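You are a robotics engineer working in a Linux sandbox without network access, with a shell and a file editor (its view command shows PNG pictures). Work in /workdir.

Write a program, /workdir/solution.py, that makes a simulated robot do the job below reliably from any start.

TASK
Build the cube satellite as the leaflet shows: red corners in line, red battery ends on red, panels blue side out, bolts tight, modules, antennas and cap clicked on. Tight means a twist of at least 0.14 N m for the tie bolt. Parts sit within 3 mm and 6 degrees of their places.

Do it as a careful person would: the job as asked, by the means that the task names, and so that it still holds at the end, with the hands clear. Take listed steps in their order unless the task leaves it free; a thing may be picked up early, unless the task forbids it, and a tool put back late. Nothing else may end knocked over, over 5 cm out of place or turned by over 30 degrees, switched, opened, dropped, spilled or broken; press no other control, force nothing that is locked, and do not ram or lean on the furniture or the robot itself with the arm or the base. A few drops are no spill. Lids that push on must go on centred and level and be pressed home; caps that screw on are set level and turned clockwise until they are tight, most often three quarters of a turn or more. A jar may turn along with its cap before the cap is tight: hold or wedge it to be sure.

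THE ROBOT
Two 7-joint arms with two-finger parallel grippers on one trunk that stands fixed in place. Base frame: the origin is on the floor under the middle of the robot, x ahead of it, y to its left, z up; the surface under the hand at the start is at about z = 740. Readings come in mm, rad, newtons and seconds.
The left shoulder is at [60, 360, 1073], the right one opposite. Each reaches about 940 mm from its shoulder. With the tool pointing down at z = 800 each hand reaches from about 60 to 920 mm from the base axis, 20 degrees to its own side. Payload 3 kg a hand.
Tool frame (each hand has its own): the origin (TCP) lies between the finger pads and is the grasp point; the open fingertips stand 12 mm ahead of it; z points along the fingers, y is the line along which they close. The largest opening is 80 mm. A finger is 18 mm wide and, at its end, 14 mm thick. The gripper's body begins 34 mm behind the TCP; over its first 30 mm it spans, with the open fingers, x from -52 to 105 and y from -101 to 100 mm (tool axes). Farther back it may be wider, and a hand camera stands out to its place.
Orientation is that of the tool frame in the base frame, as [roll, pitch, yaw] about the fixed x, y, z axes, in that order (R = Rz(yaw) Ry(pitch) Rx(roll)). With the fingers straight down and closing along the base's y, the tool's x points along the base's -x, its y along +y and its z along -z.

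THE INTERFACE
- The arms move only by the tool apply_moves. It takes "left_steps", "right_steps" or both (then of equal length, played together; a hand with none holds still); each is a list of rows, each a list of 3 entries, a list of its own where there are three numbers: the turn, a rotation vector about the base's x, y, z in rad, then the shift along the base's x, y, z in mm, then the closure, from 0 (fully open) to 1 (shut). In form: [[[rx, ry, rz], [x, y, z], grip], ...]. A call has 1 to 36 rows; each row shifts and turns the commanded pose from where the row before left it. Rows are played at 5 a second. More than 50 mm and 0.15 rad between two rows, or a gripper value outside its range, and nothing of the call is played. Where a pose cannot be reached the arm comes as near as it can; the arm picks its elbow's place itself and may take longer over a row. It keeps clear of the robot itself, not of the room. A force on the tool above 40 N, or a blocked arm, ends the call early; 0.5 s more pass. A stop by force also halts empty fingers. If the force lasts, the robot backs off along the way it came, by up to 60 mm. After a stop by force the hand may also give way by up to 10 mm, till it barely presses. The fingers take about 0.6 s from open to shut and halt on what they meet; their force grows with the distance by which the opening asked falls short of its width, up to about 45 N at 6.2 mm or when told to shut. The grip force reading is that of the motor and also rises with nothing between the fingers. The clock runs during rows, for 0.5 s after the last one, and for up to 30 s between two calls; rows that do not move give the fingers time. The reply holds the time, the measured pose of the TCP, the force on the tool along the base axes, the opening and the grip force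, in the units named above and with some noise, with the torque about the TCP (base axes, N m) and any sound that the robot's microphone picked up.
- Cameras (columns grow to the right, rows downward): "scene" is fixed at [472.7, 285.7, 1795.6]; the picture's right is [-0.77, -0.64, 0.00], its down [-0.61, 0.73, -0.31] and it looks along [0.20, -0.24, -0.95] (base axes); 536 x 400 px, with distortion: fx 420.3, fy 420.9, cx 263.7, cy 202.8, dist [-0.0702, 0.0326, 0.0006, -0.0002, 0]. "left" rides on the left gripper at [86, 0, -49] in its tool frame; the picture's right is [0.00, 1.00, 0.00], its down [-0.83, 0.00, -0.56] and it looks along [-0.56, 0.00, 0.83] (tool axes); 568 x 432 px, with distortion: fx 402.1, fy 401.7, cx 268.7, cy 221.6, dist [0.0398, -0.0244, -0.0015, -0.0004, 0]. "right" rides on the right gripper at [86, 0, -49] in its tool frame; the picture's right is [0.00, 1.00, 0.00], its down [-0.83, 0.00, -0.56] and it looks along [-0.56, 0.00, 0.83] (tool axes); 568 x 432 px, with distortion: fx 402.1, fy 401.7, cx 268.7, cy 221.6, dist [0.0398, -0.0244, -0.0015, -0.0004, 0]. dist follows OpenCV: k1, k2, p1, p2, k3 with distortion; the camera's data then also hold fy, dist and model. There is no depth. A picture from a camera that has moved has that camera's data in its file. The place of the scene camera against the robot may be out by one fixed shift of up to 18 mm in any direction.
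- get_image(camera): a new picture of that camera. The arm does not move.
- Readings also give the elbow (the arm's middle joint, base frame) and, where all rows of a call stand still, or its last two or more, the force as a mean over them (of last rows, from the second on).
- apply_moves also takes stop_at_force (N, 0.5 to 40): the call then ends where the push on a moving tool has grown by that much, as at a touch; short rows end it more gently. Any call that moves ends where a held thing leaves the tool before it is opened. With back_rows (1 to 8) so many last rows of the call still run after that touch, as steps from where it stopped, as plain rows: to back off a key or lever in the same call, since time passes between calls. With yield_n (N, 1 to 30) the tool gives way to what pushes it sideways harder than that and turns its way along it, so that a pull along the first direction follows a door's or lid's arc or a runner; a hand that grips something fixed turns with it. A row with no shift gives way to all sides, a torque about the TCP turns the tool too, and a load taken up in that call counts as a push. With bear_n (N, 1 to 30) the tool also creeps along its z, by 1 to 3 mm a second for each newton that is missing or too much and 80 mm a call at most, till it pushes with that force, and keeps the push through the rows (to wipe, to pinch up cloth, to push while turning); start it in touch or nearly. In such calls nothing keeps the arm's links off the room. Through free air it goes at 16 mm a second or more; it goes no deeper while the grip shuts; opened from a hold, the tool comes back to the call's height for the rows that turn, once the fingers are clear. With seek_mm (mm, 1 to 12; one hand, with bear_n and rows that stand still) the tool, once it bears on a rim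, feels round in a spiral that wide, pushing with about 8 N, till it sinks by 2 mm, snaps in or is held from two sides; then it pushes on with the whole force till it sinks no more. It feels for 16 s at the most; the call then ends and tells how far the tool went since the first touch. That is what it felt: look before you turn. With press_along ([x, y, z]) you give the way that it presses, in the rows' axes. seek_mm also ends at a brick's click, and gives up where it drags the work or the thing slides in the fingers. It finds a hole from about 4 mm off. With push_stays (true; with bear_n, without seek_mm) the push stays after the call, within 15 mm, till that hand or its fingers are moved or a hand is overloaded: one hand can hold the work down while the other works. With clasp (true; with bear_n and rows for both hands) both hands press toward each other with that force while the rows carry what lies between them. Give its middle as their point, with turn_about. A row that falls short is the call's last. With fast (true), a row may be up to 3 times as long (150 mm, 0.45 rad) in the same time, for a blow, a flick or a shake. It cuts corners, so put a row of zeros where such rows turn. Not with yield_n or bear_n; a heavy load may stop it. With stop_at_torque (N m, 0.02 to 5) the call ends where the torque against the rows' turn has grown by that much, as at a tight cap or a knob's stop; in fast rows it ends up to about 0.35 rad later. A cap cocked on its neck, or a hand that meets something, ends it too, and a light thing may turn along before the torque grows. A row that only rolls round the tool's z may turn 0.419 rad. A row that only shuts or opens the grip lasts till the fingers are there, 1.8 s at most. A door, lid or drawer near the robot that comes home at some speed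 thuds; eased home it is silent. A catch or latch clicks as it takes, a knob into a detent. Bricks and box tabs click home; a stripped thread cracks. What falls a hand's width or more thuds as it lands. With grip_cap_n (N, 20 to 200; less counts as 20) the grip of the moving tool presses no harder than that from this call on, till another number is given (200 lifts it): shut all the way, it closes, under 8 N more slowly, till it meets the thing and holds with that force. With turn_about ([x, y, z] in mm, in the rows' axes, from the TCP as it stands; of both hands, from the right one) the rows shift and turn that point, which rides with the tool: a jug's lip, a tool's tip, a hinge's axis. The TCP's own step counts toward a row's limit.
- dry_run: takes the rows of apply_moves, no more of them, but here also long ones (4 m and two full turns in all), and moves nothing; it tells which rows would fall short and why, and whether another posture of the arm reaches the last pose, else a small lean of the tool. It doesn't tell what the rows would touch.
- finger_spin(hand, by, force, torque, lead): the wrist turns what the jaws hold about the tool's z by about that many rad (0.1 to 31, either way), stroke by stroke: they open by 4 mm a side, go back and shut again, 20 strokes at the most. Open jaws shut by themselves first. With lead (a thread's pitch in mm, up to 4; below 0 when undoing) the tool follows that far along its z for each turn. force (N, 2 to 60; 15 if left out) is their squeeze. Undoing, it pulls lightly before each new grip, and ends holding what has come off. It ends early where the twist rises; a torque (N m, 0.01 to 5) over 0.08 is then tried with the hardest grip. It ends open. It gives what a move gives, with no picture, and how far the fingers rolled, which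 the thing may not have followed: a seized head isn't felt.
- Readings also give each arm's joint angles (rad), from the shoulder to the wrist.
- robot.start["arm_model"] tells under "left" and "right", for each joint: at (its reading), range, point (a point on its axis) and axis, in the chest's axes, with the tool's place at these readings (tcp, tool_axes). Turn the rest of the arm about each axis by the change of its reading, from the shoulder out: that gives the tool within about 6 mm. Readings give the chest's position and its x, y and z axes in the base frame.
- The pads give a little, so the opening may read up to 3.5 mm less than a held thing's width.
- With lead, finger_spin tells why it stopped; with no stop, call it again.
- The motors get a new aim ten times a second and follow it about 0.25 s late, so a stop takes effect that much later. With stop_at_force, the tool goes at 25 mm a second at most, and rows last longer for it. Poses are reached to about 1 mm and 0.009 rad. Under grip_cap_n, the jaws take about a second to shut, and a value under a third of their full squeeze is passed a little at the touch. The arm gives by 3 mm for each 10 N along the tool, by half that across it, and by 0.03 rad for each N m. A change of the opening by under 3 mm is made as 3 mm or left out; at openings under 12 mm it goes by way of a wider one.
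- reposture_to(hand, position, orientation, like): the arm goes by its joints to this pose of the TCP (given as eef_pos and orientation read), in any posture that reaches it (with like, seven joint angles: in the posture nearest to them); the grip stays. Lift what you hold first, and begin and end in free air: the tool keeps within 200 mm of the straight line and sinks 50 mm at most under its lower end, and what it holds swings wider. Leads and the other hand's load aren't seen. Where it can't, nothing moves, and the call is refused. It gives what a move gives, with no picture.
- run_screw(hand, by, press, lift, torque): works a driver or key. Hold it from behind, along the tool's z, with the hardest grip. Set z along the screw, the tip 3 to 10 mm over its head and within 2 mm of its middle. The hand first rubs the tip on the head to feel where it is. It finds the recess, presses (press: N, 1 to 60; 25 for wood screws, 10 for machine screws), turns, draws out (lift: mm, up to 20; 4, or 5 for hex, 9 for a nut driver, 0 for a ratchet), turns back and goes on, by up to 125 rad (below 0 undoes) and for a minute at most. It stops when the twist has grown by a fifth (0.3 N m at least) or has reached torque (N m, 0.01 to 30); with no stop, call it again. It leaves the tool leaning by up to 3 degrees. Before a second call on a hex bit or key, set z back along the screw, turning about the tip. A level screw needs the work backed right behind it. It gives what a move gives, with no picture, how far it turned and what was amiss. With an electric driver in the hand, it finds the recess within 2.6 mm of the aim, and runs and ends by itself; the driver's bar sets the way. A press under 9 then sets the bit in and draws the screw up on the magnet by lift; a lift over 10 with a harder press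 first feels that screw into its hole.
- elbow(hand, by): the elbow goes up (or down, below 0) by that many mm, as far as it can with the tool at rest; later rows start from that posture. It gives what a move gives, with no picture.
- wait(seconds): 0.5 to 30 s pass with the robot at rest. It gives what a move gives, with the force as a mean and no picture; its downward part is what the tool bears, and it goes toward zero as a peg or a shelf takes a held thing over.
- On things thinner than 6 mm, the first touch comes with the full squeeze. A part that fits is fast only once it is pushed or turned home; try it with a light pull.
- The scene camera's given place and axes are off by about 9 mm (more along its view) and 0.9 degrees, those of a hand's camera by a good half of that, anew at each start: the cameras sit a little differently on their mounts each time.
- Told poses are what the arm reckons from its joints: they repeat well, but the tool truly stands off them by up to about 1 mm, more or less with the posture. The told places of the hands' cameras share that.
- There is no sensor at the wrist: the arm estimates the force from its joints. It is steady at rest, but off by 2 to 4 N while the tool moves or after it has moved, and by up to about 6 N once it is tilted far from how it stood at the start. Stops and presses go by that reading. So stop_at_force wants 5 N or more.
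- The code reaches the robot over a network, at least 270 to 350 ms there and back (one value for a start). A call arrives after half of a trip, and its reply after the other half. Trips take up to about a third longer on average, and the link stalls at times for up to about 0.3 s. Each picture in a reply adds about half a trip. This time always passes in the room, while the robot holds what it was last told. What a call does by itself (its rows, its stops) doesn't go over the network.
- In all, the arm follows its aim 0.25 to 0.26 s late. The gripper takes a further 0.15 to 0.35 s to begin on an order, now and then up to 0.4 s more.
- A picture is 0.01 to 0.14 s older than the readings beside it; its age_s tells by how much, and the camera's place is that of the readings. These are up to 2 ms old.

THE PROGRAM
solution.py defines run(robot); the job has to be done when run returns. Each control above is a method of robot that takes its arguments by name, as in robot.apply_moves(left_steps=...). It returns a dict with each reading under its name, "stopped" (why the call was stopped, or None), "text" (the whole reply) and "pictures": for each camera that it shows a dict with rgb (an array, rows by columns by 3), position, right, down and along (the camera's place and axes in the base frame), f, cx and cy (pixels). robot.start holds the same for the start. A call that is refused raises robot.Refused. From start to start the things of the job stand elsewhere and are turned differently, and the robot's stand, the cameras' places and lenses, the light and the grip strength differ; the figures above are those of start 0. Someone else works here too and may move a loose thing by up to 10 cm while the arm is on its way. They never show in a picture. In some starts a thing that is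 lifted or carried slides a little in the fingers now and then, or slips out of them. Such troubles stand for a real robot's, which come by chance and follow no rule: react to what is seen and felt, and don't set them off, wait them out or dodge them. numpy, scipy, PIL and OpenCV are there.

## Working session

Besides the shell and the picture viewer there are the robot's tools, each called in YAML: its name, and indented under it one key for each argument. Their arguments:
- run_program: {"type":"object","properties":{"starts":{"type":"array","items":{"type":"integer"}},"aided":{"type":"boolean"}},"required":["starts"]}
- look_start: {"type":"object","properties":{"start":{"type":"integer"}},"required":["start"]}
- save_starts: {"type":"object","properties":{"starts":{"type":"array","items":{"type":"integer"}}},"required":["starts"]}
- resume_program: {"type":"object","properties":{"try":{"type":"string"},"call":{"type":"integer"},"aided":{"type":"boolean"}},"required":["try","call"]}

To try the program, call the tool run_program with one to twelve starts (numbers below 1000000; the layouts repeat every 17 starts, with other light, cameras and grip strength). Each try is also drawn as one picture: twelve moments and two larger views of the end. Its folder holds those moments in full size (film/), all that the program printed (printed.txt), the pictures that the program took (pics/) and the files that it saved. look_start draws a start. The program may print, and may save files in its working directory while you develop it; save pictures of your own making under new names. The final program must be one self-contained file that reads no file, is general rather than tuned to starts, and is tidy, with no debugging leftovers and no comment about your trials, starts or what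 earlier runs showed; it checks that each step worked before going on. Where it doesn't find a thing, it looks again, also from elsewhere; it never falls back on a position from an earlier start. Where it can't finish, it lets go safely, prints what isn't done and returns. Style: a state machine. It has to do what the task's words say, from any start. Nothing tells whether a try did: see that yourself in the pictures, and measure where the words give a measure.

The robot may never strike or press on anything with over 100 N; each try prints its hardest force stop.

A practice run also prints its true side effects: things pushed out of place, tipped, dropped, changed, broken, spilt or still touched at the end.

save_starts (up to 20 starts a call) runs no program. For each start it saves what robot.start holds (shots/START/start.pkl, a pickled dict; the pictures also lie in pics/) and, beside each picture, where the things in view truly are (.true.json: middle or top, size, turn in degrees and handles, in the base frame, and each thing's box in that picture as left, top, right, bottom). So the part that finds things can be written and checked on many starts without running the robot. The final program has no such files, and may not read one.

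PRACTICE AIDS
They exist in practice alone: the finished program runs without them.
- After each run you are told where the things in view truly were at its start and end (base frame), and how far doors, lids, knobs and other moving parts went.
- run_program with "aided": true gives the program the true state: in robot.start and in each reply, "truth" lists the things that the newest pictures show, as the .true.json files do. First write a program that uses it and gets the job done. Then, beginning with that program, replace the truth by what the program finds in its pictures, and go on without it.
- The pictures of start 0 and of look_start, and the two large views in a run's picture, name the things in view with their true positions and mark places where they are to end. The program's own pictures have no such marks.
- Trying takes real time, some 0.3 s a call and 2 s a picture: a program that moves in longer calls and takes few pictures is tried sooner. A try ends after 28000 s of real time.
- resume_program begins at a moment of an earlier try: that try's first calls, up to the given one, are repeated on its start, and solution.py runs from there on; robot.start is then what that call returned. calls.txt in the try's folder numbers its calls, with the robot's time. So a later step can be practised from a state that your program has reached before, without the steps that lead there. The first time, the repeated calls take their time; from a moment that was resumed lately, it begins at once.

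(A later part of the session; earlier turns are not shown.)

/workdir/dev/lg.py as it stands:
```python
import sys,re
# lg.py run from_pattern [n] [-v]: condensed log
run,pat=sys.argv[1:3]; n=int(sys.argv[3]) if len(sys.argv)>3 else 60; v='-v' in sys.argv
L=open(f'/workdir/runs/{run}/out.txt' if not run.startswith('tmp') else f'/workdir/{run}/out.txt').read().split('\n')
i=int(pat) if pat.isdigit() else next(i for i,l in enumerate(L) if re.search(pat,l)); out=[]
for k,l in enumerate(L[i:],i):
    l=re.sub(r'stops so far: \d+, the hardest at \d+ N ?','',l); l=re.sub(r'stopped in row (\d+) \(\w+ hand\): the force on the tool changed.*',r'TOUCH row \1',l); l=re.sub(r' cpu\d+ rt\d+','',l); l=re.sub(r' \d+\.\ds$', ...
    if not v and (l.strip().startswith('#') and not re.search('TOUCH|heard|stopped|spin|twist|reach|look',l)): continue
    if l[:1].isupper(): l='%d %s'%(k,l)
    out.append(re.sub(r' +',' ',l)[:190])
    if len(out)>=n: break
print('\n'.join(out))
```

```bash
cd /workdir; cat src/d_arm.py src/g_hands.py; cat dev/hooks.py
```

```text
# -------------------------------------------------------------------- arms

OPEN = 80.0
PALM = Body([box(21, 101, (-110, -34)), box((-52, 0), 17, (-82, -45)), box((0, 112), 18, (-85, -42)),
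             rod(0, 0, 46, (-207, -110)), rod(0, 0, 65, (-280, -150))])
TABLE_COLOUR = np.array([1, 0.97, 0.91])


class Mishap(Exception):
    """A step did not go as planned."""


class Slip(Mishap):
    """The part has left the fingers."""


class Arm:
    """One arm with its fingers and its camera."""

    def __init__(self, robot, side):
        self.robot, self.side = robot, side
        self.sign = 1 if side == 'left' else -1
        self.shoulder = np.add(robot.start['chest position'], robot.start['arm_model'][side]['point'][0])
        self.home = tool(*(self.shoulder + (340, 160 * self.sign, -70)))
        self.mount, self.bias = MOUNT, np.zeros(3)
        self.read(robot.start)
        self.aim, self.opening, self.parked, self.sounds = self.pose, OPEN, False, ''
        gain = TABLE_COLOUR / np.median(robot.start['pictures'][side]['rgb'].reshape(-1, 3), axis=0).clip(1)
        self.gain = gain / gain.mean()

    def read(self, reply):
        axes = Rotation.from_euler('xyz', reply[f'{self.side}_orientation']).as_matrix()
        self.pose = pose(reply[f'{self.side}_eef_pos'] + self.bias, axes)
        self.gap, self.push = reply[f'{self.side}_finger_gap'], norm(reply[f'{self.side}_contact_force'])
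        self.stopped, self.text = reply['stopped'], reply['text']

    def call(self, control, **arguments):
        try:
            self.read(getattr(self.robot, control)(**arguments))
        except self.robot.Refused as refusal:
            raise Mishap(f'{control} was refused: {refusal}') from refusal
        self.sounds += ''.join(line for line in self.text.splitlines() if 'heard' in line)

    def correct_by(self, shift):
        """Adds a shift to all readings of the hand's place from now on."""
        self.bias, self.pose, self.aim = self.bias + shift, shifted(self.pose, shift), shifted(self.aim, shift)

    def heard_click(self):
        """Whether something has clicked since the last time of asking."""
        sounds, self.sounds = self.sounds, ''
        return 'snap' in sounds or 'click' in sounds

    def look(self):
        raw = self.robot.get_image(camera=self.side)['pictures'][self.side]
        return Picture(raw, self.pose, self.mount, self.gain, self.gap)

    def slack(self, hands):
        """How many mm of reach are left at these poses of the hand."""
        along = hands[..., :3, 2]
        wrist = hands[..., :3, 3] - 207 * along - self.shoulder
        axial = (wrist * along).sum(-1)
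        return 719 - np.hypot(axial, norm(wrist - axial[..., None] * along, axis=-1) - 88)

    def roll(self, hands):
        """The hand's yaw as the wrist can take it, and how far that is from the middle of its range."""
        wrist = hands[..., :3, 3] - 207 * hands[..., :3, 2] - self.shoulder
        middle = np.degrees(np.arctan2(wrist[..., 1], wrist[..., 0])) - 45 * self.sign
        yaw = np.degrees(np.arctan2(-hands[..., 1, 0] - hands[..., 0, 1], hands[..., 1, 1] - hands[..., 0, 0]))
        roll = (yaw - middle + 180) % 360 - 180
        return middle + roll, roll

    def strain(self, hands, rise=0.0):
        """How awkward these poses are, also when raised; endless where they are out of reach."""
        slack = np.minimum(self.slack(hands), self.slack(shifted(hands, UP * rise)))
        yaw, roll = self.roll(hands)
        lean = 180 - tilt_of(hands)
        strain = ((lean / 30) ** 2 + np.maximum(20 - slack, 0) / 10 + np.maximum(abs(roll) - 135, 0) / 25
                  + 0.15 * (1 - np.cos(np.radians(yaw))))
        return np.where((slack > 5) & (abs(roll) < 163) & (lean < 55), strain, np.inf)

    def between(self, a, b, step, angle=0.14):
        """Evenly spaced poses after a and up to b."""
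        ends = []
        for hand in (a, b):
            yaw = self.roll(hand)[0]
            lean = turn_of(hand[:3, :3] @ tool(yaw=yaw)[:3, :3].T)
            ends.append(np.r_[hand[:3, 3], lean, yaw])
        change = ends[1] - ends[0]
        turns = norm(change[3:6]) + abs(np.radians(change[6]))
        count = int(np.ceil(max(norm(change[:3]) / step, turns / angle, 1)))
        return [pose(mix[:3], turn(mix[3:6]) @ tool(yaw=mix[6])[:3, :3])
                for mix in np.linspace(*ends, count + 1)[1:]]

    def rows(self, way, step, angle=0.145):
        poses = [self.aim]
        for goal in way:
            poses += self.between(poses[-1], goal, step, angle)
        return [[turn_of(b[:3, :3] @ a[:3, :3].T).tolist(), (b[:3, 3] - a[:3, 3]).tolist(), 1 - self.opening / OPEN]
                for a, b in zip(poses, poses[1:])]

    def reaches(self, *way):
        rows = self.rows(way, 250, 0.7)
        try:
            return 'fall short' not in self.robot.dry_run(**{f'{self.side}_steps': rows})['text']
        except self.robot.Refused:
            return True

    def move(self, *way, step=40, force=None):
        """Goes through the poses. With a force it may end at a touch, and tells whether it did."""
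        rows = self.rows(way + way[-1:], step)
        options = {'stop_at_force': force} if force else {}
        for first in range(0, len(rows), 36):
            self.call('apply_moves', **{f'{self.side}_steps': rows[first:first + 36]}, **options)
            if self.stopped:
                self.aim = self.pose
                if 'left the tool' in self.stopped:
                    raise Slip(self.stopped)
                if force and 'force' in self.stopped:
                    return True
                raise Mishap(self.stopped)
        miss, angle = apart(way[-1], self.pose)
        if self.push > 9:
            self.aim = way[-1]
            if force:
                return True
        else:
            self.aim = self.pose if miss > 2.5 else halfway(way[-1], self.pose)
        if miss > 6 or angle > 4:
            raise Mishap('the hand did not arrive')
        return False

    def rise(self, by, step=25):
        self.move(shifted(self.aim, UP * by), step=step)

    def jaws(self, opening):
        self.opening = opening
        self.call('apply_moves', **{f'{self.side}_steps': [[[0, 0, 0], [0, 0, 0], 1 - opening / OPEN]] * 3})
        if self.stopped:
            self.aim = self.pose

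    def spin(self, by, torque, pitch):
        """Turns a bolt clockwise with the fingers. Tells how far, and whether it came tight."""
        self.call('finger_spin', hand=self.side, by=by, force=15, torque=torque, lead=pitch)
        self.aim, self.opening = self.pose, min(self.gap, OPEN)
        rolled = re.search(r'rolled: (-?[\d.]+)', self.text)
        return float(rolled[1]) if rolled else 0.0, 'rose to the torque' in self.text


# ------------------------------------------------------ moving and looking

class Hands:
    """Both arms. One works at a time, while the other waits at its side."""

    def __init__(self, robot, world):
        self.world = world
        self.arms = [Arm(robot, 'left'), Arm(robot, 'right')]

    def park(self, arm):
        if not arm.parked:
            arm.move(*self.world.ground().route(arm, arm.home, None))
            arm.parked = True

    def take_turn(self, arm):
        for other in self.arms:
            if other is not arm:
                self.park(other)
        self.arm = arm

    def travel(self, arm, goal, opening, load=None):
        self.take_turn(arm)
        arm.parked, arm.opening = False, opening
        arm.move(*self.world.ground().route(arm, goal, load))

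    def view(self, arm, target, distance, side, lean):
        """A picture of a point from about the wished view, or None where the arm cannot get there."""
        ground, (x, y, _) = self.world.ground(), target - arm.shoulder
        for farther, flatter in sorted(itertools.product(range(5), range(6)), key=sum):
            hand = tool(yaw=np.degrees(np.arctan2(y, x)) + side, lean=lean - 8 * flatter)
            hand = shifted(hand, target - placed(hand @ arm.mount, (0, 0, distance + 25 * farther)))
            if arm.slack(hand) > 12 and arm.strain(hand) < 4 and ground.hand_lift(hand, OPEN, 20, 20) < 0:
                self.travel(arm, hand, OPEN)
                return arm.look()
        return None

    def views_of(self, target, distance, sides=(0, 65, -65)):
        """Yields pictures of a point from several sides."""
        arm = min(self.arms, key=lambda arm: norm(target - arm.shoulder) + 100 * arm.parked)
        for side in sides:
            picture = self.view(arm, target, distance, side, 12)
            if picture:
                yield picture

    def sweep(self):
        """Yields pictures of the whole table, each round from another side."""
        near = ((650, 130), (650, 370), (840, 370), (840, 130))
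        wide = ((620, 20), (620, 260), (620, 500), (820, 520), (900, 280), (820, 20))
        for side, spots in ((0, near), (50, wide), (-50, wide)):
            for arm in sorted(self.arms, key=lambda arm: arm.parked):
                for x, y in spots:
                    picture = self.view(arm, np.array([x, arm.sign * y, TABLE]), 310, -side * arm.sign, 10)
                    if picture:
                        yield picture




# ---- development hooks
import pickle, time, traceback, sys
np.set_printoptions(precision=2, suppress=True, linewidth=220)
OUT = open(DEV.get('out', 'out.txt'), 'w'); T00 = time.time(); NOW = dict(t=0, call=0, truth=[], job=None); FITS = []; LOOKS = []
def P(*a): print(*a, file=OUT, flush=True)
def ps(T): return 'None' if T is None else '(%.1f %.1f %.1f y%.1f t%.1f)' % (*T[:3, 3], yaw_of(T), tilt_of(T))
def hs(T): return '(%.1f %.1f %.1f y%.0f l%.0f)' % (*T[:3, 3], np.degrees(np.arctan2(-T[1, 0] - T[0, 1], T[1, 1] - T[0, 0])), (180 - tilt_of(T)) * -np.sign(T[2, 0] * -1 or 1))
def name_of(shape):
    w = NOW['job'].world
    for t in w.things:
        if t.shape is shape: return t.name
        if getattr(t, 'full', None) is shape: return t.name + '+'
class Spy:
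    def __init__(s, robot): s.robot, s.start, s.Refused = robot, robot.start, robot.Refused
    def __getattr__(s, name):
        def f(**kw):
            NOW['call'] += 1
            r = getattr(s.robot, name)(**kw)
            NOW['t'] = r.get('time', NOW['t']) or NOW['t']
            t = r.get('truth')
            if t: NOW['truth'] = t.get('things', []) if isinstance(t, dict) else t
            extra = [l[:150] for l in r['text'].split('\n') if not l.startswith(('left_', 'right_', 'time', 'chest')) and 'joints allow' not in l and l.strip()]
            if name in ('apply_moves', 'finger_spin'):
                h = kw.get('hand') or ('left' if 'left_steps' in kw else 'right')
                T = pose(r[h + '_eef_pos'] + NOW['job'].hands.arms[h == 'right'].bias, Rotation.from_euler('xyz', r[h + '_orientation']).as_matrix())
                P('      #%d %s n%d%s %s gap %.1f gf %.0f F %s' % (NOW['call'], h[0], len(kw.get(h + '_steps', [])), ' f%g' % kw['stop_at_force'] if 'stop_at_force' in kw else '', hs(T), r[h + '_finger_gap'], r[h + '_gripper_force'], np.round(r[h + '_contact_force']).astype(int).tolist()), *extra)
            elif name == 'dry_run' and 'every row' not in r['text']: P('      #%d dry' % NOW['call'], r['text'][:200])
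            return r
        return f
_look = Arm.look
def look(s):
    p = _look(s); p.info = dict(call=NOW['call'], side=s.side, hand=p.hand, gain=s.gain, gap=s.gap)
    LOOKS.append(dict(p.info, camera=p.camera)); P('      #%d look %s %s' % (NOW['call'], s.side[0], hs(p.hand))); return p
Arm.look = look
DEPTH = [0]
def logged(name):
    inner = globals()[name]
    def f(pictures, shape, where, scene, *a, **kw):
        DEPTH[0] += 1; t = time.process_time()
        try: r = inner(pictures, shape, where, scene, *a, **kw)
        finally: DEPTH[0] -= 1
        if not DEPTH[0] and pictures:
            fits = r if name == 'search' else [r]
            if name != 'refine' or DEV.get('refine'):
                for g in fits[:2]: P('    [%d] %s %s %s e%.2f c%.2f n%d%s %.1fs' % (len(FITS), name, name_of(shape), ps(g.pose), g.edges, g.colour, g.count, '' if name == 'search' else ' d%s' % (g.pose[:3, 3] - where[:3, 3]).round(1), time.process_time() - t))
            FITS.append(dict(f=name, pics=[dict(getattr(p, 'info', {}), camera=p.camera) for p in pictures], shape=name_of(shape), where=where, scene=[(name_of(s), T) for s, T in scene], a=a, kw=kw, fits=[tuple(g) for g in fits[:3]]))
        return r
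    globals()[name] = f
for _n in ('track', 'search', 'refine'): logged(_n)
_in_fingers = in_fingers
def in_fingers(pictures, shape, expected, scene):
    DEPTH[0] += 1; t = time.process_time(); r = _in_fingers(pictures, shape, expected, scene); DEPTH[0] -= 1
    g = judge(pictures, shape, r, []); h = pictures[0].hand; c = unit(h[:3, 1] * (1, 1, 0)); fr = pose(h[:3, 3], np.transpose([np.cross(c, UP), c, UP])); L = inv(fr) @ r @ inv(expected) @ fr
    P('    [%d] track %s inhand d%s a%s e%.2f n%d %.1fs' % (len(FITS), name_of(shape), L[:3, 3].round(1), np.degrees(turn_of(L[:3, :3])).round(1), g.edges, g.count, time.process_time() - t))
    FITS.append(dict(f='track', pics=[dict(p.info, camera=p.camera, hand=p.hand) for p in pictures], shape=name_of(shape), where=expected, scene=[], fits=[tuple(g)])); return r
SNAPS = {}; AK = 'mount bias gain parked aim opening shoulder home'.split()
def snapshot(s):
    w = s.world
    return pickle.loads(pickle.dumps(dict(call=NOW['call'], things=[(t.pose, t.last_seen, w.places.index(t.place) if t.place else None, t.fast, t.turned) for t in w.things], todo=[w.places.index(p) for p in s.todo],
                arms=[{k: getattr(a, k) for k in AK} for a in s.hands.arms], arm=s.hands.arms.index(s.hands.arm))))
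def restore(s, d):
    w = s.world; w.calibrated = w.surveyed = True; NOW['call'] = d['call']; s.todo = [w.places[i] for i in d['todo']]; s.hands.arm = s.hands.arms[d['arm']]
    for t, (t.pose, t.last_seen, i, t.fast, t.turned) in ((t, v) for t, v in zip(w.things, d['things'])): t.place = None if i is None else w.places[i]
    for a, v in zip(s.hands.arms, d['arms']): a.__dict__.update(v); a.read(a.robot.start); a.aim = a.pose
    if DEV.get('only'): s.todo = [w.places[i] for i in DEV['only']]
    if DEV.get('rehost'): DEV['rehost'](s)
    s.find_jig = s.choose
_step = Job.step
def step(s, state):
    P('%s t%.0f cpu%.0f rt%.0f tries %g' % (state.__name__.upper(), NOW['t'], time.process_time(), time.time() - T00, s.tries), s.part.name if s.part else '')
    if state == s.tighten and DEV.get('notight'):
        for b in s.loose_bolts: b.fast = True; b.seen_at(shifted(b.pose, 4 * UP))
        return s.choose
    before = s.mishap; nxt = _step(s, state); n = state.__name__
    if s.mishap is not before: P('  !! MISHAP', type(s.mishap).__name__, s.mishap); NOW.setdefault('mishaps', []).append('%s:%s' % (s.part.name if s.part else '', str(s.mishap)[:45]))
    if n == 'calibrate':
        for a in s.hands.arms: P('  mount', a.side, a.mount[:3, 3] - MOUNT[:3, 3], 1000 * turn_of(MOUNT[:3, :3].T @ a.mount[:3, :3]), 'jig', ps(s.world.jig.pose), 'bias', a.bias)
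    if n == 'take_stock':
        for t in s.world.things: P('  ', t.name, ps(t.pose))
        if DEV.get('only'):
            s.todo = [p for i, p in enumerate(s.world.places) if i in DEV['only']]
            if DEV.get('rehost'): DEV['rehost'](s)
    if nxt == s.approach: m = s.move; P('  plan', s.part.name, ps(s.part.pose), m.arm.side, 'cost %.1f' % m.cost, 'w', m.grip.width, 'pick', hs(m.hand), 'put', hs(m.place.above(m.place.release) @ m.spin @ inv(s.part.pose) @ m.hand), 'to', ps(m.place.pose), 'FINAL' if m.place in s.todo else 'RELAY')
    if n in ('pick', 'align') and s.held is not None: P('  held', ps(s.arm.pose @ s.held), 'in hand', (s.held @ np.append(s.part.shape.centre, 1))[:3], 'feeler', s.feeler)
    if n == 'seat': P('  seat ->', getattr(nxt, '__name__', None))
    if n == 'lower' and s.held is not None:
        P('  lowered', 'BLOCKED' if nxt != s.release else 'in', 'h %.1f' % (s.arm.pose[2, 3] - s.hand_at(0)[2, 3]))
        if nxt != s.release: b = NOW.setdefault('blocked', {}); k = s.part.name.split()[0]; b[k] = b.get(k, 0) + 1
    if n in ('check', 'locate', 'tighten') and s.part.pose is not None:
        pl = s.part.place or (s.move.place if s.move else None)
        P('  rests', ps(s.part.pose), *(('vs seat', *[np.round(v, 1) for v in s.part.kind.apart(s.part.pose, pl.pose)]) if pl else ()), 'fast', s.part.fast)
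    if n in ('approach', 'align', 'check', 'locate') and s.part.last_seen is not None:
        c = s.part.last_seen if s.held is None else placed(s.arm.pose @ s.held, s.part.shape.centre)
        l = [t for t in NOW['truth'] if s.part.name.split()[0] in t['name']]
        if l: t = min(l, key=lambda t: norm(t['centre'] - c)); P('  truth', t['centre'], t['yaw'], t['tilt'], 'mine', c.round(1))
    if n in ('choose', 'finish') and DEV.get('save', True): pickle.dump(FITS, open('fits.pkl', 'wb')); pickle.dump(SNAPS, open('snaps.pkl', 'wb'))
    if nxt == s.choose and s.held is None: SNAPS[NOW['call']] = snapshot(s); P('  snap', NOW['call'])
    if DEV.get('after'): nxt = DEV['after'](s, n, nxt)
    return nxt
Job.step = step
def run(robot):
    spy = Spy(robot)
    if 'snap' in DEV:
        spy.start = dict(robot.wait(seconds=0.5), pictures={h: dict(rgb=np.ones((2, 2, 3))) for h in ('left', 'right')}, arm_model={h: dict(point=[[0, 0, 0]]) for h in ('left', 'right')}); spy.start['chest position'] = [0, 0, 0]
    job = NOW['job'] = Job(spy)
    if 'snap' in DEV: restore(job, pickle.loads(DEV['snap'])); NOW['call'] += 1
    try: job.run()
    except Exception: P(traceback.format_exc()); print('CRASH', traceback.format_exc()[-300:])
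    if DEV.get('save', True): pickle.dump(FITS, open('fits.pkl', 'wb'))
    if DEV.get('save', True): pickle.dump(dict(looks=LOOKS, things=[(t.name, t.pose) for t in job.world.things]), open('looks.pkl', 'wb'))
    print('t%.0f rt%.0f' % (NOW['t'], time.time() - T00), 'blocked', NOW.get('blocked'), '| mishaps', dict(__import__('collections').Counter(NOW.get('mishaps', []))))
```

```bash
cd /workdir; cat src/c_vision.py
```

```text
# ------------------------------------------------------------------ vision

MOUNT = pose((86, 0, -49), np.array([[0, 1, 0], [-0.8269, 0, -0.5624], [-0.5624, 0, 0.8269]]).T)
Fit = namedtuple('Fit', 'pose edges colour count')

# How freely a fit may shift (mm) and turn (rad) a thing along its frame's axes.
STANDING = (20, 20, 0.05, 0.001, 0.001, 0.5)
CLOSE_UP = (20, 20, 0.3, 0.002, 0.002, 0.5)
UNCALIBRATED = (20, 20, 6, 0.015, 0.015, 0.5)
LOOSE = (20, 20, 10, 0.2, 0.2, 0.5)
LEANING = (2, 2, 0.2, 0.05, 0.05, 0.04)
SETTLED = (2, 2, 1.5, 0.03, 0.03, 0.03)
FIXED = (1.2, 1.2, 0.5, 0.002, 0.002, 0.003)
GRIPPED = (0.5, 0.1, 0.5, 0.012, 0.012, 0.01)
SLID = (5, 0.1, 6, 0.012, 0.12, 0.02)
PADS = (2, 2, 2, 0.005, 0.005, 0.005)


def merit(fit):
    return (fit.edges + 0.5 * fit.colour) * min(1, fit.count / 24)


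def is_sure(fit, shape):
    return merit(fit) >= shape.sure and fit.edges > 0.55 and fit.count > 0.15 * len(shape.edge)


def confirms(fit, shape, expected):
    """Whether a fit is good enough; less will do where it lies just as expected."""
    miss = norm(placed(fit.pose, shape.centre) - placed(expected, shape.centre))
    return is_sure(fit, shape) or (merit(fit) > 0.7 and fit.edges > 0.45 and miss < 3.5)


@functools.lru_cache(maxsize=None)
def fingers(gap):
    """Both fingers at this opening, in the tool's frame."""
    steps = ((14, (-5, 12)), (16.4, (-9, -5)), (20, (-15, -9)), (26, (-34, -15)))
    return Body([box(8.75, (side * gap / 2, side * (gap / 2 + thickness)), z)
                 for side in (1, -1) for thickness, z in steps])


def ramp(values, middle, width):
    return np.clip((values - middle) / width + 0.5, 0, 1)


class Picture:
    """A hand camera's picture without distortion and colour cast."""

    def __init__(self, raw, hand, mount, gain, gap=None):
        self.raw, self.mount, self.gap = raw, mount, gap
        self.focal = np.array([raw['f'], raw.get('fy', raw['f'])])
        self.centre = np.array([raw['cx'], raw['cy']])
        self.size = np.array(raw['rgb'].shape[1::-1])
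        lens = np.diag([*self.focal, 1])
        lens[:2, 2] = self.centre
        maps = cv2.initUndistortRectifyMap(lens, np.array(raw.get('dist', np.zeros(5)), float), None,
                                           lens, tuple(map(int, self.size)), cv2.CV_32FC1)
        self.valid = ((maps[0] > 3) & (maps[0] < self.size[0] - 4)
                      & (maps[1] > 3) & (maps[1] < self.size[1] - 4))
        rgb = cv2.remap(np.float32(raw['rgb']), *maps, cv2.INTER_CUBIC, borderMode=cv2.BORDER_REPLICATE)
        rgb = np.maximum(rgb, 0) * np.float32(gain)
        self.rgb = cv2.GaussianBlur(rgb / max(60, float(np.median(rgb[::8, ::8]))), (0, 0), 0.6)
        self.maps = {}
        self.taken_from(hand)

    def taken_from(self, hand):
        self.hand, self.camera = hand, hand @ self.mount
        self.eye, self.axes = self.camera[:3, 3], self.camera[:3, :3]
        self.hiders = [] if self.gap is None else [(fingers(round(self.gap) + 6), hand, 2)]

    def project(self, points):
        local = (points - self.eye) @ self.axes
        depth = np.maximum(local[..., 2:], 1)
        return local[..., :2] / depth * self.focal + self.centre, depth[..., 0]

    def ray(self, pixel):
        return self.axes @ np.append((pixel - self.centre) / self.focal, 1)

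    def sample(self, image, pixels):
        """The nearest values of an image, 0 outside the picture."""
        u = np.clip(pixels[..., 0] + 0.5, 0, self.size[0] - 1).astype(int)
        v = np.clip(pixels[..., 1] + 0.5, 0, self.size[1] - 1).astype(int)
        return image[v, u] * self.valid[v, u]

    def sees(self, points, scene):
        """Which points lie in the picture with nothing of the scene before them."""
        shown = self.sample(self.valid, self.project(points)[0])
        for body, where, grow in self.hiders + [(*s, -0.15) for s in scene]:
            back = inv(where)
            eye, rays = placed(back, self.eye), (points - self.eye) @ where[:3, :3]
            test = shown & (norm(np.cross(unit(rays), body.centre - eye), axis=1) < body.radius + 4)
            if test.any():
                reach = 1 - 0.8 / norm(rays[test], axis=1)
                shown[test] = body.first_hit(eye, rays[test], grow) > reach
        return shown

    def hsv(self):
        return cv2.split(cv2.cvtColor(self.rgb, cv2.COLOR_RGB2HSV))

    def colour(self, name):
        """How much each pixel is of that colour, from 0 to 1."""
        if name not in self.maps:
            hue, saturation, value = self.hsv
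            if name == 'dark':
                self.maps[name] = 1 - ramp(value, 0.62, 0.2)
            else:
                middle, width, least = HUES[name]
                least *= 1 - 0.45 * ramp(value, 1.45, 0.5)  # Glare bleaches a colour.
                self.maps[name] = (ramp(saturation, least, 0.15) * ramp(value, 0.12, 0.08)
                                   * (1 - ramp(abs((hue - middle + 180) % 360 - 180), width, 6)))
        return self.maps[name]

    def flow(self, blur):
        """The smoothed direction of the edges, as the cosine and sine of twice their angle."""
        if blur not in self.maps:
            root = np.sqrt(self.rgb)
            gx, gy = cv2.Sobel(root, -1, 1, 0, scale=1 / 8), cv2.Sobel(root, -1, 0, 1, scale=1 / 8)
            xx, yy, xy = (cv2.transform(m, np.ones((1, 3))) for m in (gx * gx, gy * gy, gx * gy))
            weight = max(1, 0.6 * blur) / (xx + yy + 0.03 ** 2)
            self.maps[blur] = [cv2.GaussianBlur(m * weight, (0, 0), blur) for m in (yy - xx, -2 * xy)]
        return self.maps[blur]

    def patches(self, colour):
        """Middle and area in pixels of each patch of a colour."""
        mask = np.uint8(self.colour(colour) > 0.5)
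        if colour == 'dark':
            mask = cv2.morphologyEx(mask, cv2.MORPH_OPEN, np.ones((7, 7), np.uint8))
        else:
            mask = cv2.morphologyEx(mask, cv2.MORPH_CLOSE, np.ones((7, 7), np.uint8))
        _, _, stats, middles = cv2.connectedComponentsWithStats(mask)
        return list(zip(middles[1:], stats[1:, cv2.CC_STAT_AREA]))


class Edges:
    """The picture's edges that lie across a shape's visible edge points."""

    def __init__(self, picture, shape, where, scene, reach):
        points, along = shape.outline(where, picture.eye)
        shown = picture.sees(points, [(shape, where)] + scene)
        self.points, along = points[shown], along[shown]
        pixels, depth = picture.project(self.points)
        tangent = unit(picture.project(self.points + 0.2 * along)[0] - pixels)
        normal = tangent[:, ::-1] * (-1, 1)
        # Pixels along the normal for each mm that a point moves.
        self.gain = np.c_[normal * picture.focal, -(normal * (pixels - picture.centre)).sum(1)]
        self.gain = self.gain / depth[:, None] @ picture.axes.T
        steps = np.arange(-reach - 1, reach + 1.1, 0.5)
        self.strength = self.offset = np.zeros((len(pixels), len(steps) - 4))
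        if not len(pixels):
            return
        profile = 0
        for side in (-1.5, 0, 1.5):
            grid = np.float32((pixels + side * tangent)[:, None] + normal[:, None] * steps[:, None])
            profile += cv2.remap(picture.rgb, grid[..., 0], grid[..., 1], cv2.INTER_CUBIC,
                                 borderMode=cv2.BORDER_REPLICATE) / 3
        slope = norm(profile[:, 2:] - profile[:, :-2], axis=2)
        before, here, after = slope[:, :-2], slope[:, 1:-1], slope[:, 2:]
        contrast = here / (0.4 + profile[:, 2:-2].mean(2))
        self.strength = np.sqrt(contrast) * ((here > before) & (here >= after) & (contrast > 0.03))
        self.offset = steps[2:-2] + 0.25 * (before - after) / np.minimum(before - 2 * here + after, -1e-9)

    def misses(self, shift, width):
        """Distance to the likeliest edge once the points have shifted, and its weight."""
        miss = self.offset - shift[:, None]
        best = (self.strength / (1 + (miss / width) ** 2)).argmax(1)
        rows = np.arange(len(best))
        miss, strength = miss[rows, best], self.strength[rows, best]
        return miss * (strength > 0), np.minimum(strength / 0.3, 1) / (1 + (miss / width) ** 2) ** 2

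    def slopes(self, frame):
        """Pixels for each shift along and turn about the frame's axes."""
        axes = frame[:3, :3]
        return np.c_[self.gain @ axes, np.cross(self.points - frame[:3, 3], self.gain) @ axes]

    def matched(self):
        return ((self.strength > 0) & (abs(self.offset) < 1)).any(1)


def solve(edges, slopes, so_far, freedom, widths):
    """The step that best lays the points on the edges, held back by freedom."""
    stiffness = 4 / np.square(freedom)
    step = np.zeros(len(freedom))
    for width in widths:
        matrix, vector = np.diag(stiffness), -stiffness * (so_far + step)
        for some, slope in zip(edges, slopes):
            miss, weight = some.misses(slope @ step, width)
            matrix += slope.T * weight @ slope
            vector += slope.T @ (weight * miss)
        step += np.linalg.solve(matrix, vector)
    return step


def judge(pictures, shape, where, scene):
    """How well the edges and the colours of a shape at this pose show in the pictures."""
    matched, shares = [], {}
    points, normals = placed(where, shape.face), shape.normal @ where[:3, :3].T
    for picture in pictures:
        matched.extend(Edges(picture, shape, where, scene, 2).matched())
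        shown = (unit(picture.eye - points) * normals).sum(1) > 0.2
        shown[shown] = picture.sees(points[shown], [(shape, where)] + scene)
        pixels = picture.project(points)[0]
        for name in set(shape.face_colour[shown]):
            shares.setdefault(name, []).extend(
                picture.sample(picture.colour(name), pixels[shown & (shape.face_colour == name)]))
    shares = [np.mean(values) for values in shares.values() if len(values) >= 4]
    return Fit(where, np.mean(matched or [0]), np.mean(shares or [0.5]), len(matched))


def refine(pictures, shape, where, scene, freedom, frame=None, reaches=(7, 4, 2), prior=None):
    """Fits a shape to the edges near a pose. The freedom counts from prior, in frame."""
    prior = where if prior is None else prior
    frame = pose(prior[:3, 3]) if frame is None else frame
    local = inv(frame) @ where @ inv(prior) @ frame
    twist = np.r_[local[:3, 3], turn_of(local[:3, :3])]
    for reach in reaches:
        edges = [Edges(picture, shape, where, scene, reach) for picture in pictures]
        pivot = shifted(frame, frame[:3, :3] @ twist[:3])
        twist += solve(edges, [some.slopes(pivot) for some in edges], twist, freedom,
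                       np.geomspace(0.7 * reach, max(0.7, 0.25 * reach), 4))
        where = nudged(prior, twist, frame)
    return judge(pictures, shape, where, scene)


def rough_scores(picture, shape, poses, blur):
    """A quick measure of agreement for many poses at once."""
    local = np.float32(inv(picture.camera) @ poses)
    axes, origin = local[:, :3, :3].transpose(0, 2, 1), local[:, None, :3, 3]
    eye = -(axes @ origin.transpose(0, 2, 1))[..., 0]

    def facing(points, normals):
        return eye @ normals.T > (points * normals).sum(1)

    def flatten(points):
        return points[..., :2] / np.maximum(points[..., 2:], 1)

    some = np.linspace(0, len(shape.edge) - 1, min(len(shape.edge), 220)).astype(int)
    points, along = np.float32(shape.edge[some]) @ axes + origin, np.float32(shape.along[some]) @ axes
    rounded = shape.side[some] != 0
    points[:, rounded] += shape.side[some][rounded, None] * unit(
        np.cross(along[:, rounded], points[:, rounded]))
    shown = facing(shape.edge[some], shape.flanks[0][some]) | facing(shape.edge[some], shape.flanks[1][some])
    flat = flatten(points)
    du, dv = (along[..., k] - flat[..., k] * along[..., 2] for k in (0, 1))
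    cosine, sine = (picture.sample(m, flat * picture.focal + picture.centre) for m in picture.flow(blur))
    agreement = (cosine * (du * du - dv * dv) + sine * 2 * du * dv) / (du * du + dv * dv + 1e-6)
    score = (agreement * shown).sum(1) / (shown.sum(1) + 1)
    names = set(shape.face_colour)
    for name in names:
        some = np.flatnonzero(shape.face_colour == name)
        some = some[np.linspace(0, len(some) - 1, min(len(some), 50)).astype(int)]
        pixels = flatten(np.float32(shape.face[some]) @ axes + origin) * picture.focal + picture.centre
        shown = facing(shape.face[some], shape.normal[some])
        share = (picture.sample(picture.colour(name), pixels) * shown).sum(1) + 0.5
        score += 0.7 * share / (shown.sum(1) + 1) / len(names)
    return score


def scattered(poses, shape, spread_by, frame, random):
    """Each pose and many at random around it, spread along and about the frame's axes."""
    poses = np.repeat(poses, 40, axis=0)
    twists = random.normal(size=(len(poses), 6)) * spread_by
    twists[::40] = 0
    if frame is None:
        pivots = poses[:, :3, :3] @ shape.centre + poses[:, :3, 3]
    else:
        twists, pivots = twists @ np.kron(np.eye(2), frame[:3, :3].T), frame[:3, 3]
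    turns = turn(twists[:, 3:])
    poses[:, :3, :3] = turns @ poses[:, :3, :3]
    poses[:, :3, 3] = (turns @ (poses[:, :3, 3] - pivots)[..., None])[..., 0] + pivots + twists[:, :3]
    return poses


def best_guesses(pictures, shape, poses, spread_by, frame=None):
    """Scatters poses around the best ones, ever closer, and returns a few different ones."""
    random = np.random.default_rng(0)
    probes = shape.edge[::len(shape.edge) // 8]
    for blur, count, scale in ((5, 12, 1), (5, 8, 0.6), (2, 8, 0.35), (2, 6, 0.2), (1, 3, 0)):
        scores = sum(rough_scores(picture, shape, poses, blur) for picture in pictures)
        marks = probes @ poses[:, :3, :3].transpose(0, 2, 1) + poses[:, None, :3, 3]
        best = []
        while len(best) < count and np.isfinite(scores).any():
            index = scores.argmax()
            best.append(poses[index])
            scores[norm(marks - marks[index], axis=2).mean(1) < 0.02 * blur * shape.radius + 1] = -np.inf
        poses = scattered(best, shape, np.multiply(spread_by, scale), frame, random)
    return best


def track(pictures, shape, where, scene, freedom, frame=None):
    """The best fit of a shape that is known to be near a pose."""
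    spread_by = np.minimum(freedom, (4, 4, 4, 0.12, 0.12, 0.08))
    guesses = [where] + best_guesses(pictures, shape, np.array([where] * 6), spread_by, frame)
    return max((refine(pictures, shape, guess, scene, freedom, frame, (4, 2, 2), where)
                for guess in guesses), key=merit)


def in_fingers(pictures, shape, expected, scene):
    """The pose of a held thing. It may have slid between the pads or, if it is long, swung about their line.

    Both show in the edges that run along that line, so these count most.
    """
    hand = pictures[0].hand
    closing = unit(hand[:3, 1] * (1, 1, 0))
    frame = pose(hand[:3, 3], np.transpose([np.cross(closing, UP), closing, UP]))

    def rated(where, doubt):
        where = refine(pictures, shape, where, scene, GRIPPED, frame, (4, 2, 2)).pose
        edges = [Edges(picture, shape, where, scene, 2) for picture in pictures]
        weights = np.concatenate([some.misses(np.zeros(len(some.points)), 1)[1] for some in edges])
        telling = abs(unit(np.vstack([some.gain for some in edges])) @ closing) < 0.7
        means = [(weights[group].sum() + 8) / (group.sum() + 16) for group in (telling, ~telling)]
        return 0.7 * means[0] + 0.3 * means[1] - doubt, where

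    swings = np.arange(-7.5, 8, 1.5) if hand[2, 3] - shape.lowest(expected) > 50 else [0]
    best = 0.3, expected
    for slide in (0, -2, -4, -6, -8, 2):
        if not slide or best[0] < 0.72:
            starts = [(nudged(expected, np.array([0, 0, slide, 0, np.radians(swing), 0]), frame),
                       0.015 * abs(swing) + 0.15 * bool(slide)) for swing in swings]
            best = max(best, *(rated(*start) for start in starts), key=lambda rating: rating[0])
    if best[0] < 0.55:
        far_off = rated(track(pictures, shape, expected, scene, SLID, frame).pose, 0.2)
        best = max(best, far_off, key=lambda rating: rating[0])
    return best[1]


def search(pictures, shape, rests, scene, freedom=STANDING, levels=(TABLE,)):
    """Fits of a shape to each fitting patch of its key colour, the best first.

    rests are the poses in which it may lie on one of the levels, but for place and yaw.
    """
    fits, tried = [], []
    spread_by = np.minimum(freedom, [0.07 * shape.radius + 1.5] * 2 + [3, 0.15, 0.15, 0.09])
    yaws = np.array([at(yaw=yaw) for yaw in range(0, 360, 10)])
    for picture in pictures:
        for pixel, area in picture.patches(shape.key):
            ray, poses = picture.ray(pixel), []
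            for rest, anchor, level in itertools.product(rests, shape.anchors, levels):
                depth = (level + placed(rest, anchor)[2] - picture.eye[2]) / min(ray[2], -1e-3)
                if 40 < depth < 700 and 0.2 < area * depth ** 2 / picture.focal.prod() / shape.area < 3:
                    spot = picture.eye + depth * ray
                    turned = yaws @ rest
                    turned[:, :3, 3] = spot - turned[:, :3, :3] @ anchor
                    poses.extend(turned)
            if not poses or any(norm(spot - other) < 8 for other in tried):
                continue
            tried.append(spot)
            fit = max((refine(pictures, shape, guess, scene, freedom)
                       for guess in best_guesses(pictures, shape, np.array(poses), spread_by)), key=merit)
            if fit.edges > 0.35:
                fits.append(max(fit, track(pictures, shape, fit.pose, scene, freedom), key=merit))
    return sorted(fits, key=merit, reverse=True)


def calibrate(sightings, jig):
    """The camera's true mount and the jig's pose.

    A sighting is a shape, its pose before the camera, and the hand's pose; None for what rides on the hand.
    """
    def unpack(x):
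        return MOUNT @ pose(x[:3], turn(x[3:6] / 500)), jig @ at(*x[6:])

    def misses(x):
        mount, where = unpack(x)
        result = [x / (10, 10, 10, 10, 10, 10, 99, 99, 0.3, 99)]
        for shape, seen, hand in sightings:
            expected = inv(mount) if hand is None else inv(hand @ mount) @ where
            a, b = placed(seen, shape.marks), placed(expected, shape.marks)
            result.append((unit(a) - unit(b)).ravel() * (1500 if hand is None else 600))
        return np.concatenate(result)

    return unpack(least_squares(misses, np.zeros(10), loss='soft_l1').x)
```

```bash
cd /workdir; python3 dev/lg.py 030_start2 "plan orange" 70 -v
```

```text
 plan orange module (665.6 -191.1 739.0 y-17.8 t0.1) left cost 3.3 w 30 pick (664.0 -190.6 758.4 y-18 l-10) put (742.5 99.6 814.9 y-0 l-10) to (744.1 99.6 793.5 y-0.1 t0.0) FINAL
342 APPROACH t281 tries 0 orange module
 #138 l n15 (663.7 -191.4 803.8 y-18 l-10) gap 43.7 gf 0 F [-2, -2, 0]
 #139 look l (663.7 -191.4 803.8 y-18 l-10)
 [157] track orange module (668.3 -190.5 739.1 y-17.8 t0.1) e0.54 c0.94 n113 d[2.7 0.6 0. ]
 truth [666.0, -190.0, 750.0] -108.0 0 mine [ 668.3 -190.5 749.9]
347 PICK t287 tries 0 orange module
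 #140 l n2 (666.3 -189.7 795.6 y-18 l-10) gap 43.7 gf 0 F [-1, -2, -1]
 #141 l n9 f7 (666.6 -189.7 758.6 y-18 l-10) gap 43.7 gf 0 F [0, 0, -1]
 #142 l n3 (666.6 -189.7 758.7 y-18 l-10) gap 29.3 gf 32 F [0, 0, -1]
 #143 l n2 (666.3 -189.6 766.4 y-18 l-10) gap 29.3 gf 32 F [0, 0, -1]
 held (668.1 -190.2 746.8 y-17.5 t0.1) in hand [-0.26 0. 8.99] feeler 0
353 CARRY t294 tries 0 orange module
 #144 l n18 (742.6 99.7 836.3 y-0 l-10) gap 29.3 gf 32 F [-1, -1, -1]
355 ALIGN t298 tries 0 orange module
 #145 look l (742.6 99.7 836.3 y-0 l-10)
 #146 l n3 (741.9 99.4 827.7 y0 l-10) gap 29.3 gf 32 F [-1, -1, -1]
 #147 look l (741.9 99.4 827.7 y0 l-10)
 [158] track orange module inhand d[-0.1 0. -0.1] a[ 0.1 0.1 -0. ] e0.40 n158
 [159] track None (770.6 99.6 762.3 y-0.1 t0.1) e0.69 c0.73 n535 d[0.5 0.1 0.3]
 held (743.6 99.5 808.0 y0.1 t0.2) in hand [-0.13 0.03 9.03] feeler 0
 truth [741.0, 99.0, 820.0] -90.0 0 mine [743.6 99.5 818.8]
363 LOWER t300 tries 0 orange module
 #148 l n4 (743.6 99.5 821.5 y0 l-10) gap 29.3 gf 32 F [0, -1, -2]
 #149 l n6 f6 (742.6 98.9 817.6 y-0 l-10) gap 29.3 gf 32 F [0, -1, 0] TOUCH row 6
 lowered BLOCKED h 4.1
367 LOWER t305 tries 0 orange module
 #150 l n3 (743.3 99.6 821.7 y0 l-10) gap 29.3 gf 32 F [0, -2, -1]
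 #151 l n6 f6 (744.0 99.4 817.1 y0 l-10) gap 29.3 gf 32 F [2, -2, 2]
 lowered in h 3.6
371 RELEASE t309 tries 0 orange module
 #152 l n3 (743.2 100.0 815.4 y0 l-10) gap 43.6 gf 0 F [0, -1, -2]
 #153 l n4 (743.5 100.0 830.1 y0 l-10) gap 43.6 gf 0 F [0, -2, -1]
 #154 l n3 (742.9 100.1 859.6 y0 l-10) gap 43.4 gf 0 F [-1, 0, -2]
375 CHECK t313 tries 0 orange module
 #155 look l (742.9 100.1 859.6 y0 l-10)
 [160] track None (770.4 99.5 762.0 y-0.1 t0.0) e0.48 c0.47 n740 d[ 0.3 -0. 0. ]
 [165] track orange module (741.4 99.8 793.8 y-0.5 t0.4) e0.64 c0.51 n108 d[-3.1 0. -2.2]
 #156 l n8 (740.8 95.8 916.5 y-21 l12) gap 79.6 gf 0 F [1, 0, -1]
 #157 look l (740.8 95.8 916.5 y-21 l12)
 [166] track None (770.3 98.9 761.6 y-0.1 t0.0) e0.36 c0.19 n958 d[ 0.2 -0.6 -0.4]
 [171] track orange module (740.7 99.6 796.0 y-0.5 t1.7) e0.48 c0.24 n226 d[-3.4 -0.2 -2.4]
 #158 l n12 (745.6 95.7 916.7 y44 l12) gap 79.6 gf 0 F [2, -1, -1]
 #159 look l (745.6 95.7 916.7 y44 l12)
 [172] track None (768.6 99.4 761.9 y-0.1 t0.0) e0.41 c0.27 n871 d[-1.6 -0.1 -0.1]
 [177] track orange module (740.8 99.5 796.3 y-0.1 t2.3) e0.48 c0.15 n355 d[-3.4 -0.3 -2. ]
 #160 l n21 (740.7 99.0 916.7 y-86 l12) gap 79.6 gf 0 F [-1, -2, -1]
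 #161 look l (740.7 99.0 916.7 y-86 l12)
 [178] track None (770.1 100.0 762.3 y-0.2 t0.0) e0.38 c0.19 n868 d[-0. 0.5 0.3]
 [183] track orange module (741.0 99.7 796.0 y-0.6 t1.9) e0.48 c0.12 n454 d[-3.1 -0.1 -2.3]
 truth [705.0, 115.0, 801.0] -102.0 9 mine [744.9 100. 806.5]
392 LOCATE t328 tries 0 orange module
 #162 l n12 (724.4 102.0 965.0 y-21 l12) gap 79.6 gf 0 F [1, 0, -1]
 #163 look l (724.4 102.0 965.0 y-21 l12)
 #164 l n12 (734.6 82.9 964.8 y44 l12) gap 79.6 gf 0 F [1, 0, -1]
 #165 look l (734.6 82.9 964.8 y44 l12)
 #166 l n21 (738.0 118.1 964.7 y-86 l12) gap 79.6 gf 0 F [0, -1, -1]
 #167 look l (738.0 118.1 964.7 y-86 l12)
 [184] search orange module (697.5 92.3 739.0 y-15.9 t0.2) e0.42 c0.55 n283
 [184] search orange module (719.9 138.0 748.0 y-140.9 t90.0) e0.57 c0.12 n198
 [185] track orange module (696.7 95.3 734.0 y-13.2 t5.1) e0.48 c0.44 n262 d[-0.8 2.9 -4.9]
 [186] track orange module (721.0 134.0 732.7 y25.3 t96.5) e0.65 c0.50 n51 d[ 1.1 -4. -15.3]
 [187] track orange module (719.0 109.1 755.3 y-15.5 t175.6) e0.60 c0.09 n75 d[ 0.1 -1.1 -5.4]
 [188] search orange module (706.1 115.7 792.8 y167.0 t7.9) e0.90 c0.83 n313
 [188] search orange module (706.3 116.6 793.2 y167.1 t10.2) e0.89 c0.83 n313
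 [189] track orange module (706.1 115.7 792.8 y167.0 t7.9) e0.90 c0.83 n313 d[-0. 0. 0.]
 rests (706.1 115.7 792.8 y167.0 t7.9) vs seat [-38.7 14.9 -0.8] 15.0 fast False
 truth [705.0, 115.0, 801.0] -102.0 9 mine [705.4 114.4 803.5]
 snap 167
410 CHOOSE t342 tries 0 orange module
```

```bash
cd /workdir; cat dev/r.py; cat dev/ih.py | head -40; ls runs/030_start2 runs/030_start2/pics | head -30; grep -n "orange\|purple\|def module\|def deck\|socket" src/b_shapes.py
```

```text
exec(open('/workdir/dev/t.py').read())
@functools.lru_cache(None)
def files_of(run):
    calls=[int(l.split()[0][1:]) for l in open(f'/workdir/runs/{run}/out.txt') if ' look ' in l and l.strip().startswith('#')]
    return dict(zip(calls,[f[:-4] for f in sorted(glob.glob(f'/workdir/runs/{run}/pics/*.png'),key=lambda f:int(os.path.basename(f).split('_')[0])) if '/000_' not in f]))
def raw_of(run,call,side=None):
    f=files_of(run)[call]
    raw=json.load(open(f+'.json')); raw['rgb']=cv2.imread(f+'.png')[:,:,::-1]; return raw
def pic_of(run,info):
    return Picture(raw_of(run,info['call']),info['hand'],inv(info['hand'])@info['camera'],info['gain'],info['gap'])
def fits_of(run): return pickle.load(open(f'/workdir/runs/{run}/fits.pkl','rb'))
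W=World()
def shape_of(name):
    for t in W.things:
        if t.name==name: return t.shape
        if t.name+'+'==name: return t.full
exec(open('/workdir/dev/r.py').read())
import re
def cases(run,pat):
    F=fits_of(run); out=[]; cur=None
    for l in open(f'/workdir/runs/{run}/out.txt'):
        if l[:1].isupper():
            cur=None
            if l.startswith('ALIGN') and re.search(pat,l): cur=dict(run=run,name=' '.join(l.split()[6:]),err=np.zeros(3),truth=None); out.append(cur)
            if l.startswith('LOWER') and out and 'res' not in out[-1]: cur=out[-1]
            continue
        if cur is None: continue
        m=re.search(r'\[(\d+)\] track (\S+)',l)
        if m and m[2]!='None' and 'f' not in cur and F[int(m[1])]['shape']==cur['name']: cur['f']=F[int(m[1])]
        m=re.search(r'track None.* e(\S+) .*d\[(.*?)\]',l)
        if m: cur['err']=np.array(m[2].split(),float)
        m=re.search(r'feeler (\d+)',l)
        if m: cur['feeler']=int(m[1])
        m=re.search(r'truth \[(.*?)\] (\S+) (\S+) mine',l)
        if m: cur['truth']=np.array(m[1].replace(',',' ').split(),float); cur['tilt']=float(m[3])
        m=re.search(r'lowered (\w+)',l)
        if m: cur['res']=m[1]
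    return [c for c in out if 'f' in c]
def load(c):
    f=c['f']; p=pic_of(c['run'],f['pics'][0]); part=[t for t in W.parts if t.name==c['name']][0]
    scene=[(shape_of(n),T) for n,T in f['scene'] if n]
    return p,part,f['where'],scene
def frame_of(p):
    closing=p.hand[:3,1]; fr=pose(p.hand[:3,3],np.transpose([np.cross(closing,UP),closing,UP])); fr[:3,:3]=Rotation.from_matrix(fr[:3,:3]).as_matrix(); return fr
def res(c,p,part,T):
    if c['truth'] is None: return np.full(3,np.nan)
    return (c['truth']+c['err']-placed(T,part.shape.centre))@frame_of(p)[:3,:3]
def rel(p,part,T,T0):
    fr=frame_of(p); L=inv(fr)@T@inv(T0)@fr; return L[:3,3],np.degrees(turn_of(L[:3,:3]))
R27=['027_start3','027_start5','027_start6','027_start7']
runs/030_start2:
calls.txt
film
film.png
fits.pkl
looks.pkl
out.txt
pics
printed.txt
snaps.pkl
solution.py

runs/030_start2/pics:
000_left.json
000_left.png
000_right.json
000_right.png
000_scene.json
000_scene.png
001_left.json
001_left.png
005_left.json
005_left.png
008_left.json
008_left.png
010_left.json
010_left.png
013_left.json
013_left.png
015_left.json
147:HUES = {'red': (353, 17, 0.35), 'orange': (19, 10, 0.5), 'yellow': (45, 15, 0.4),
149:        'purple': (268, 21, 0.3)}
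163:def deck(colour):
204:def socket_deck(colour):
210:def module(colour):
238:        self.green, self.blue = socket_deck('green'), socket_deck('blue')
243:        self.orange, self.purple = module('orange'), module('purple')
```

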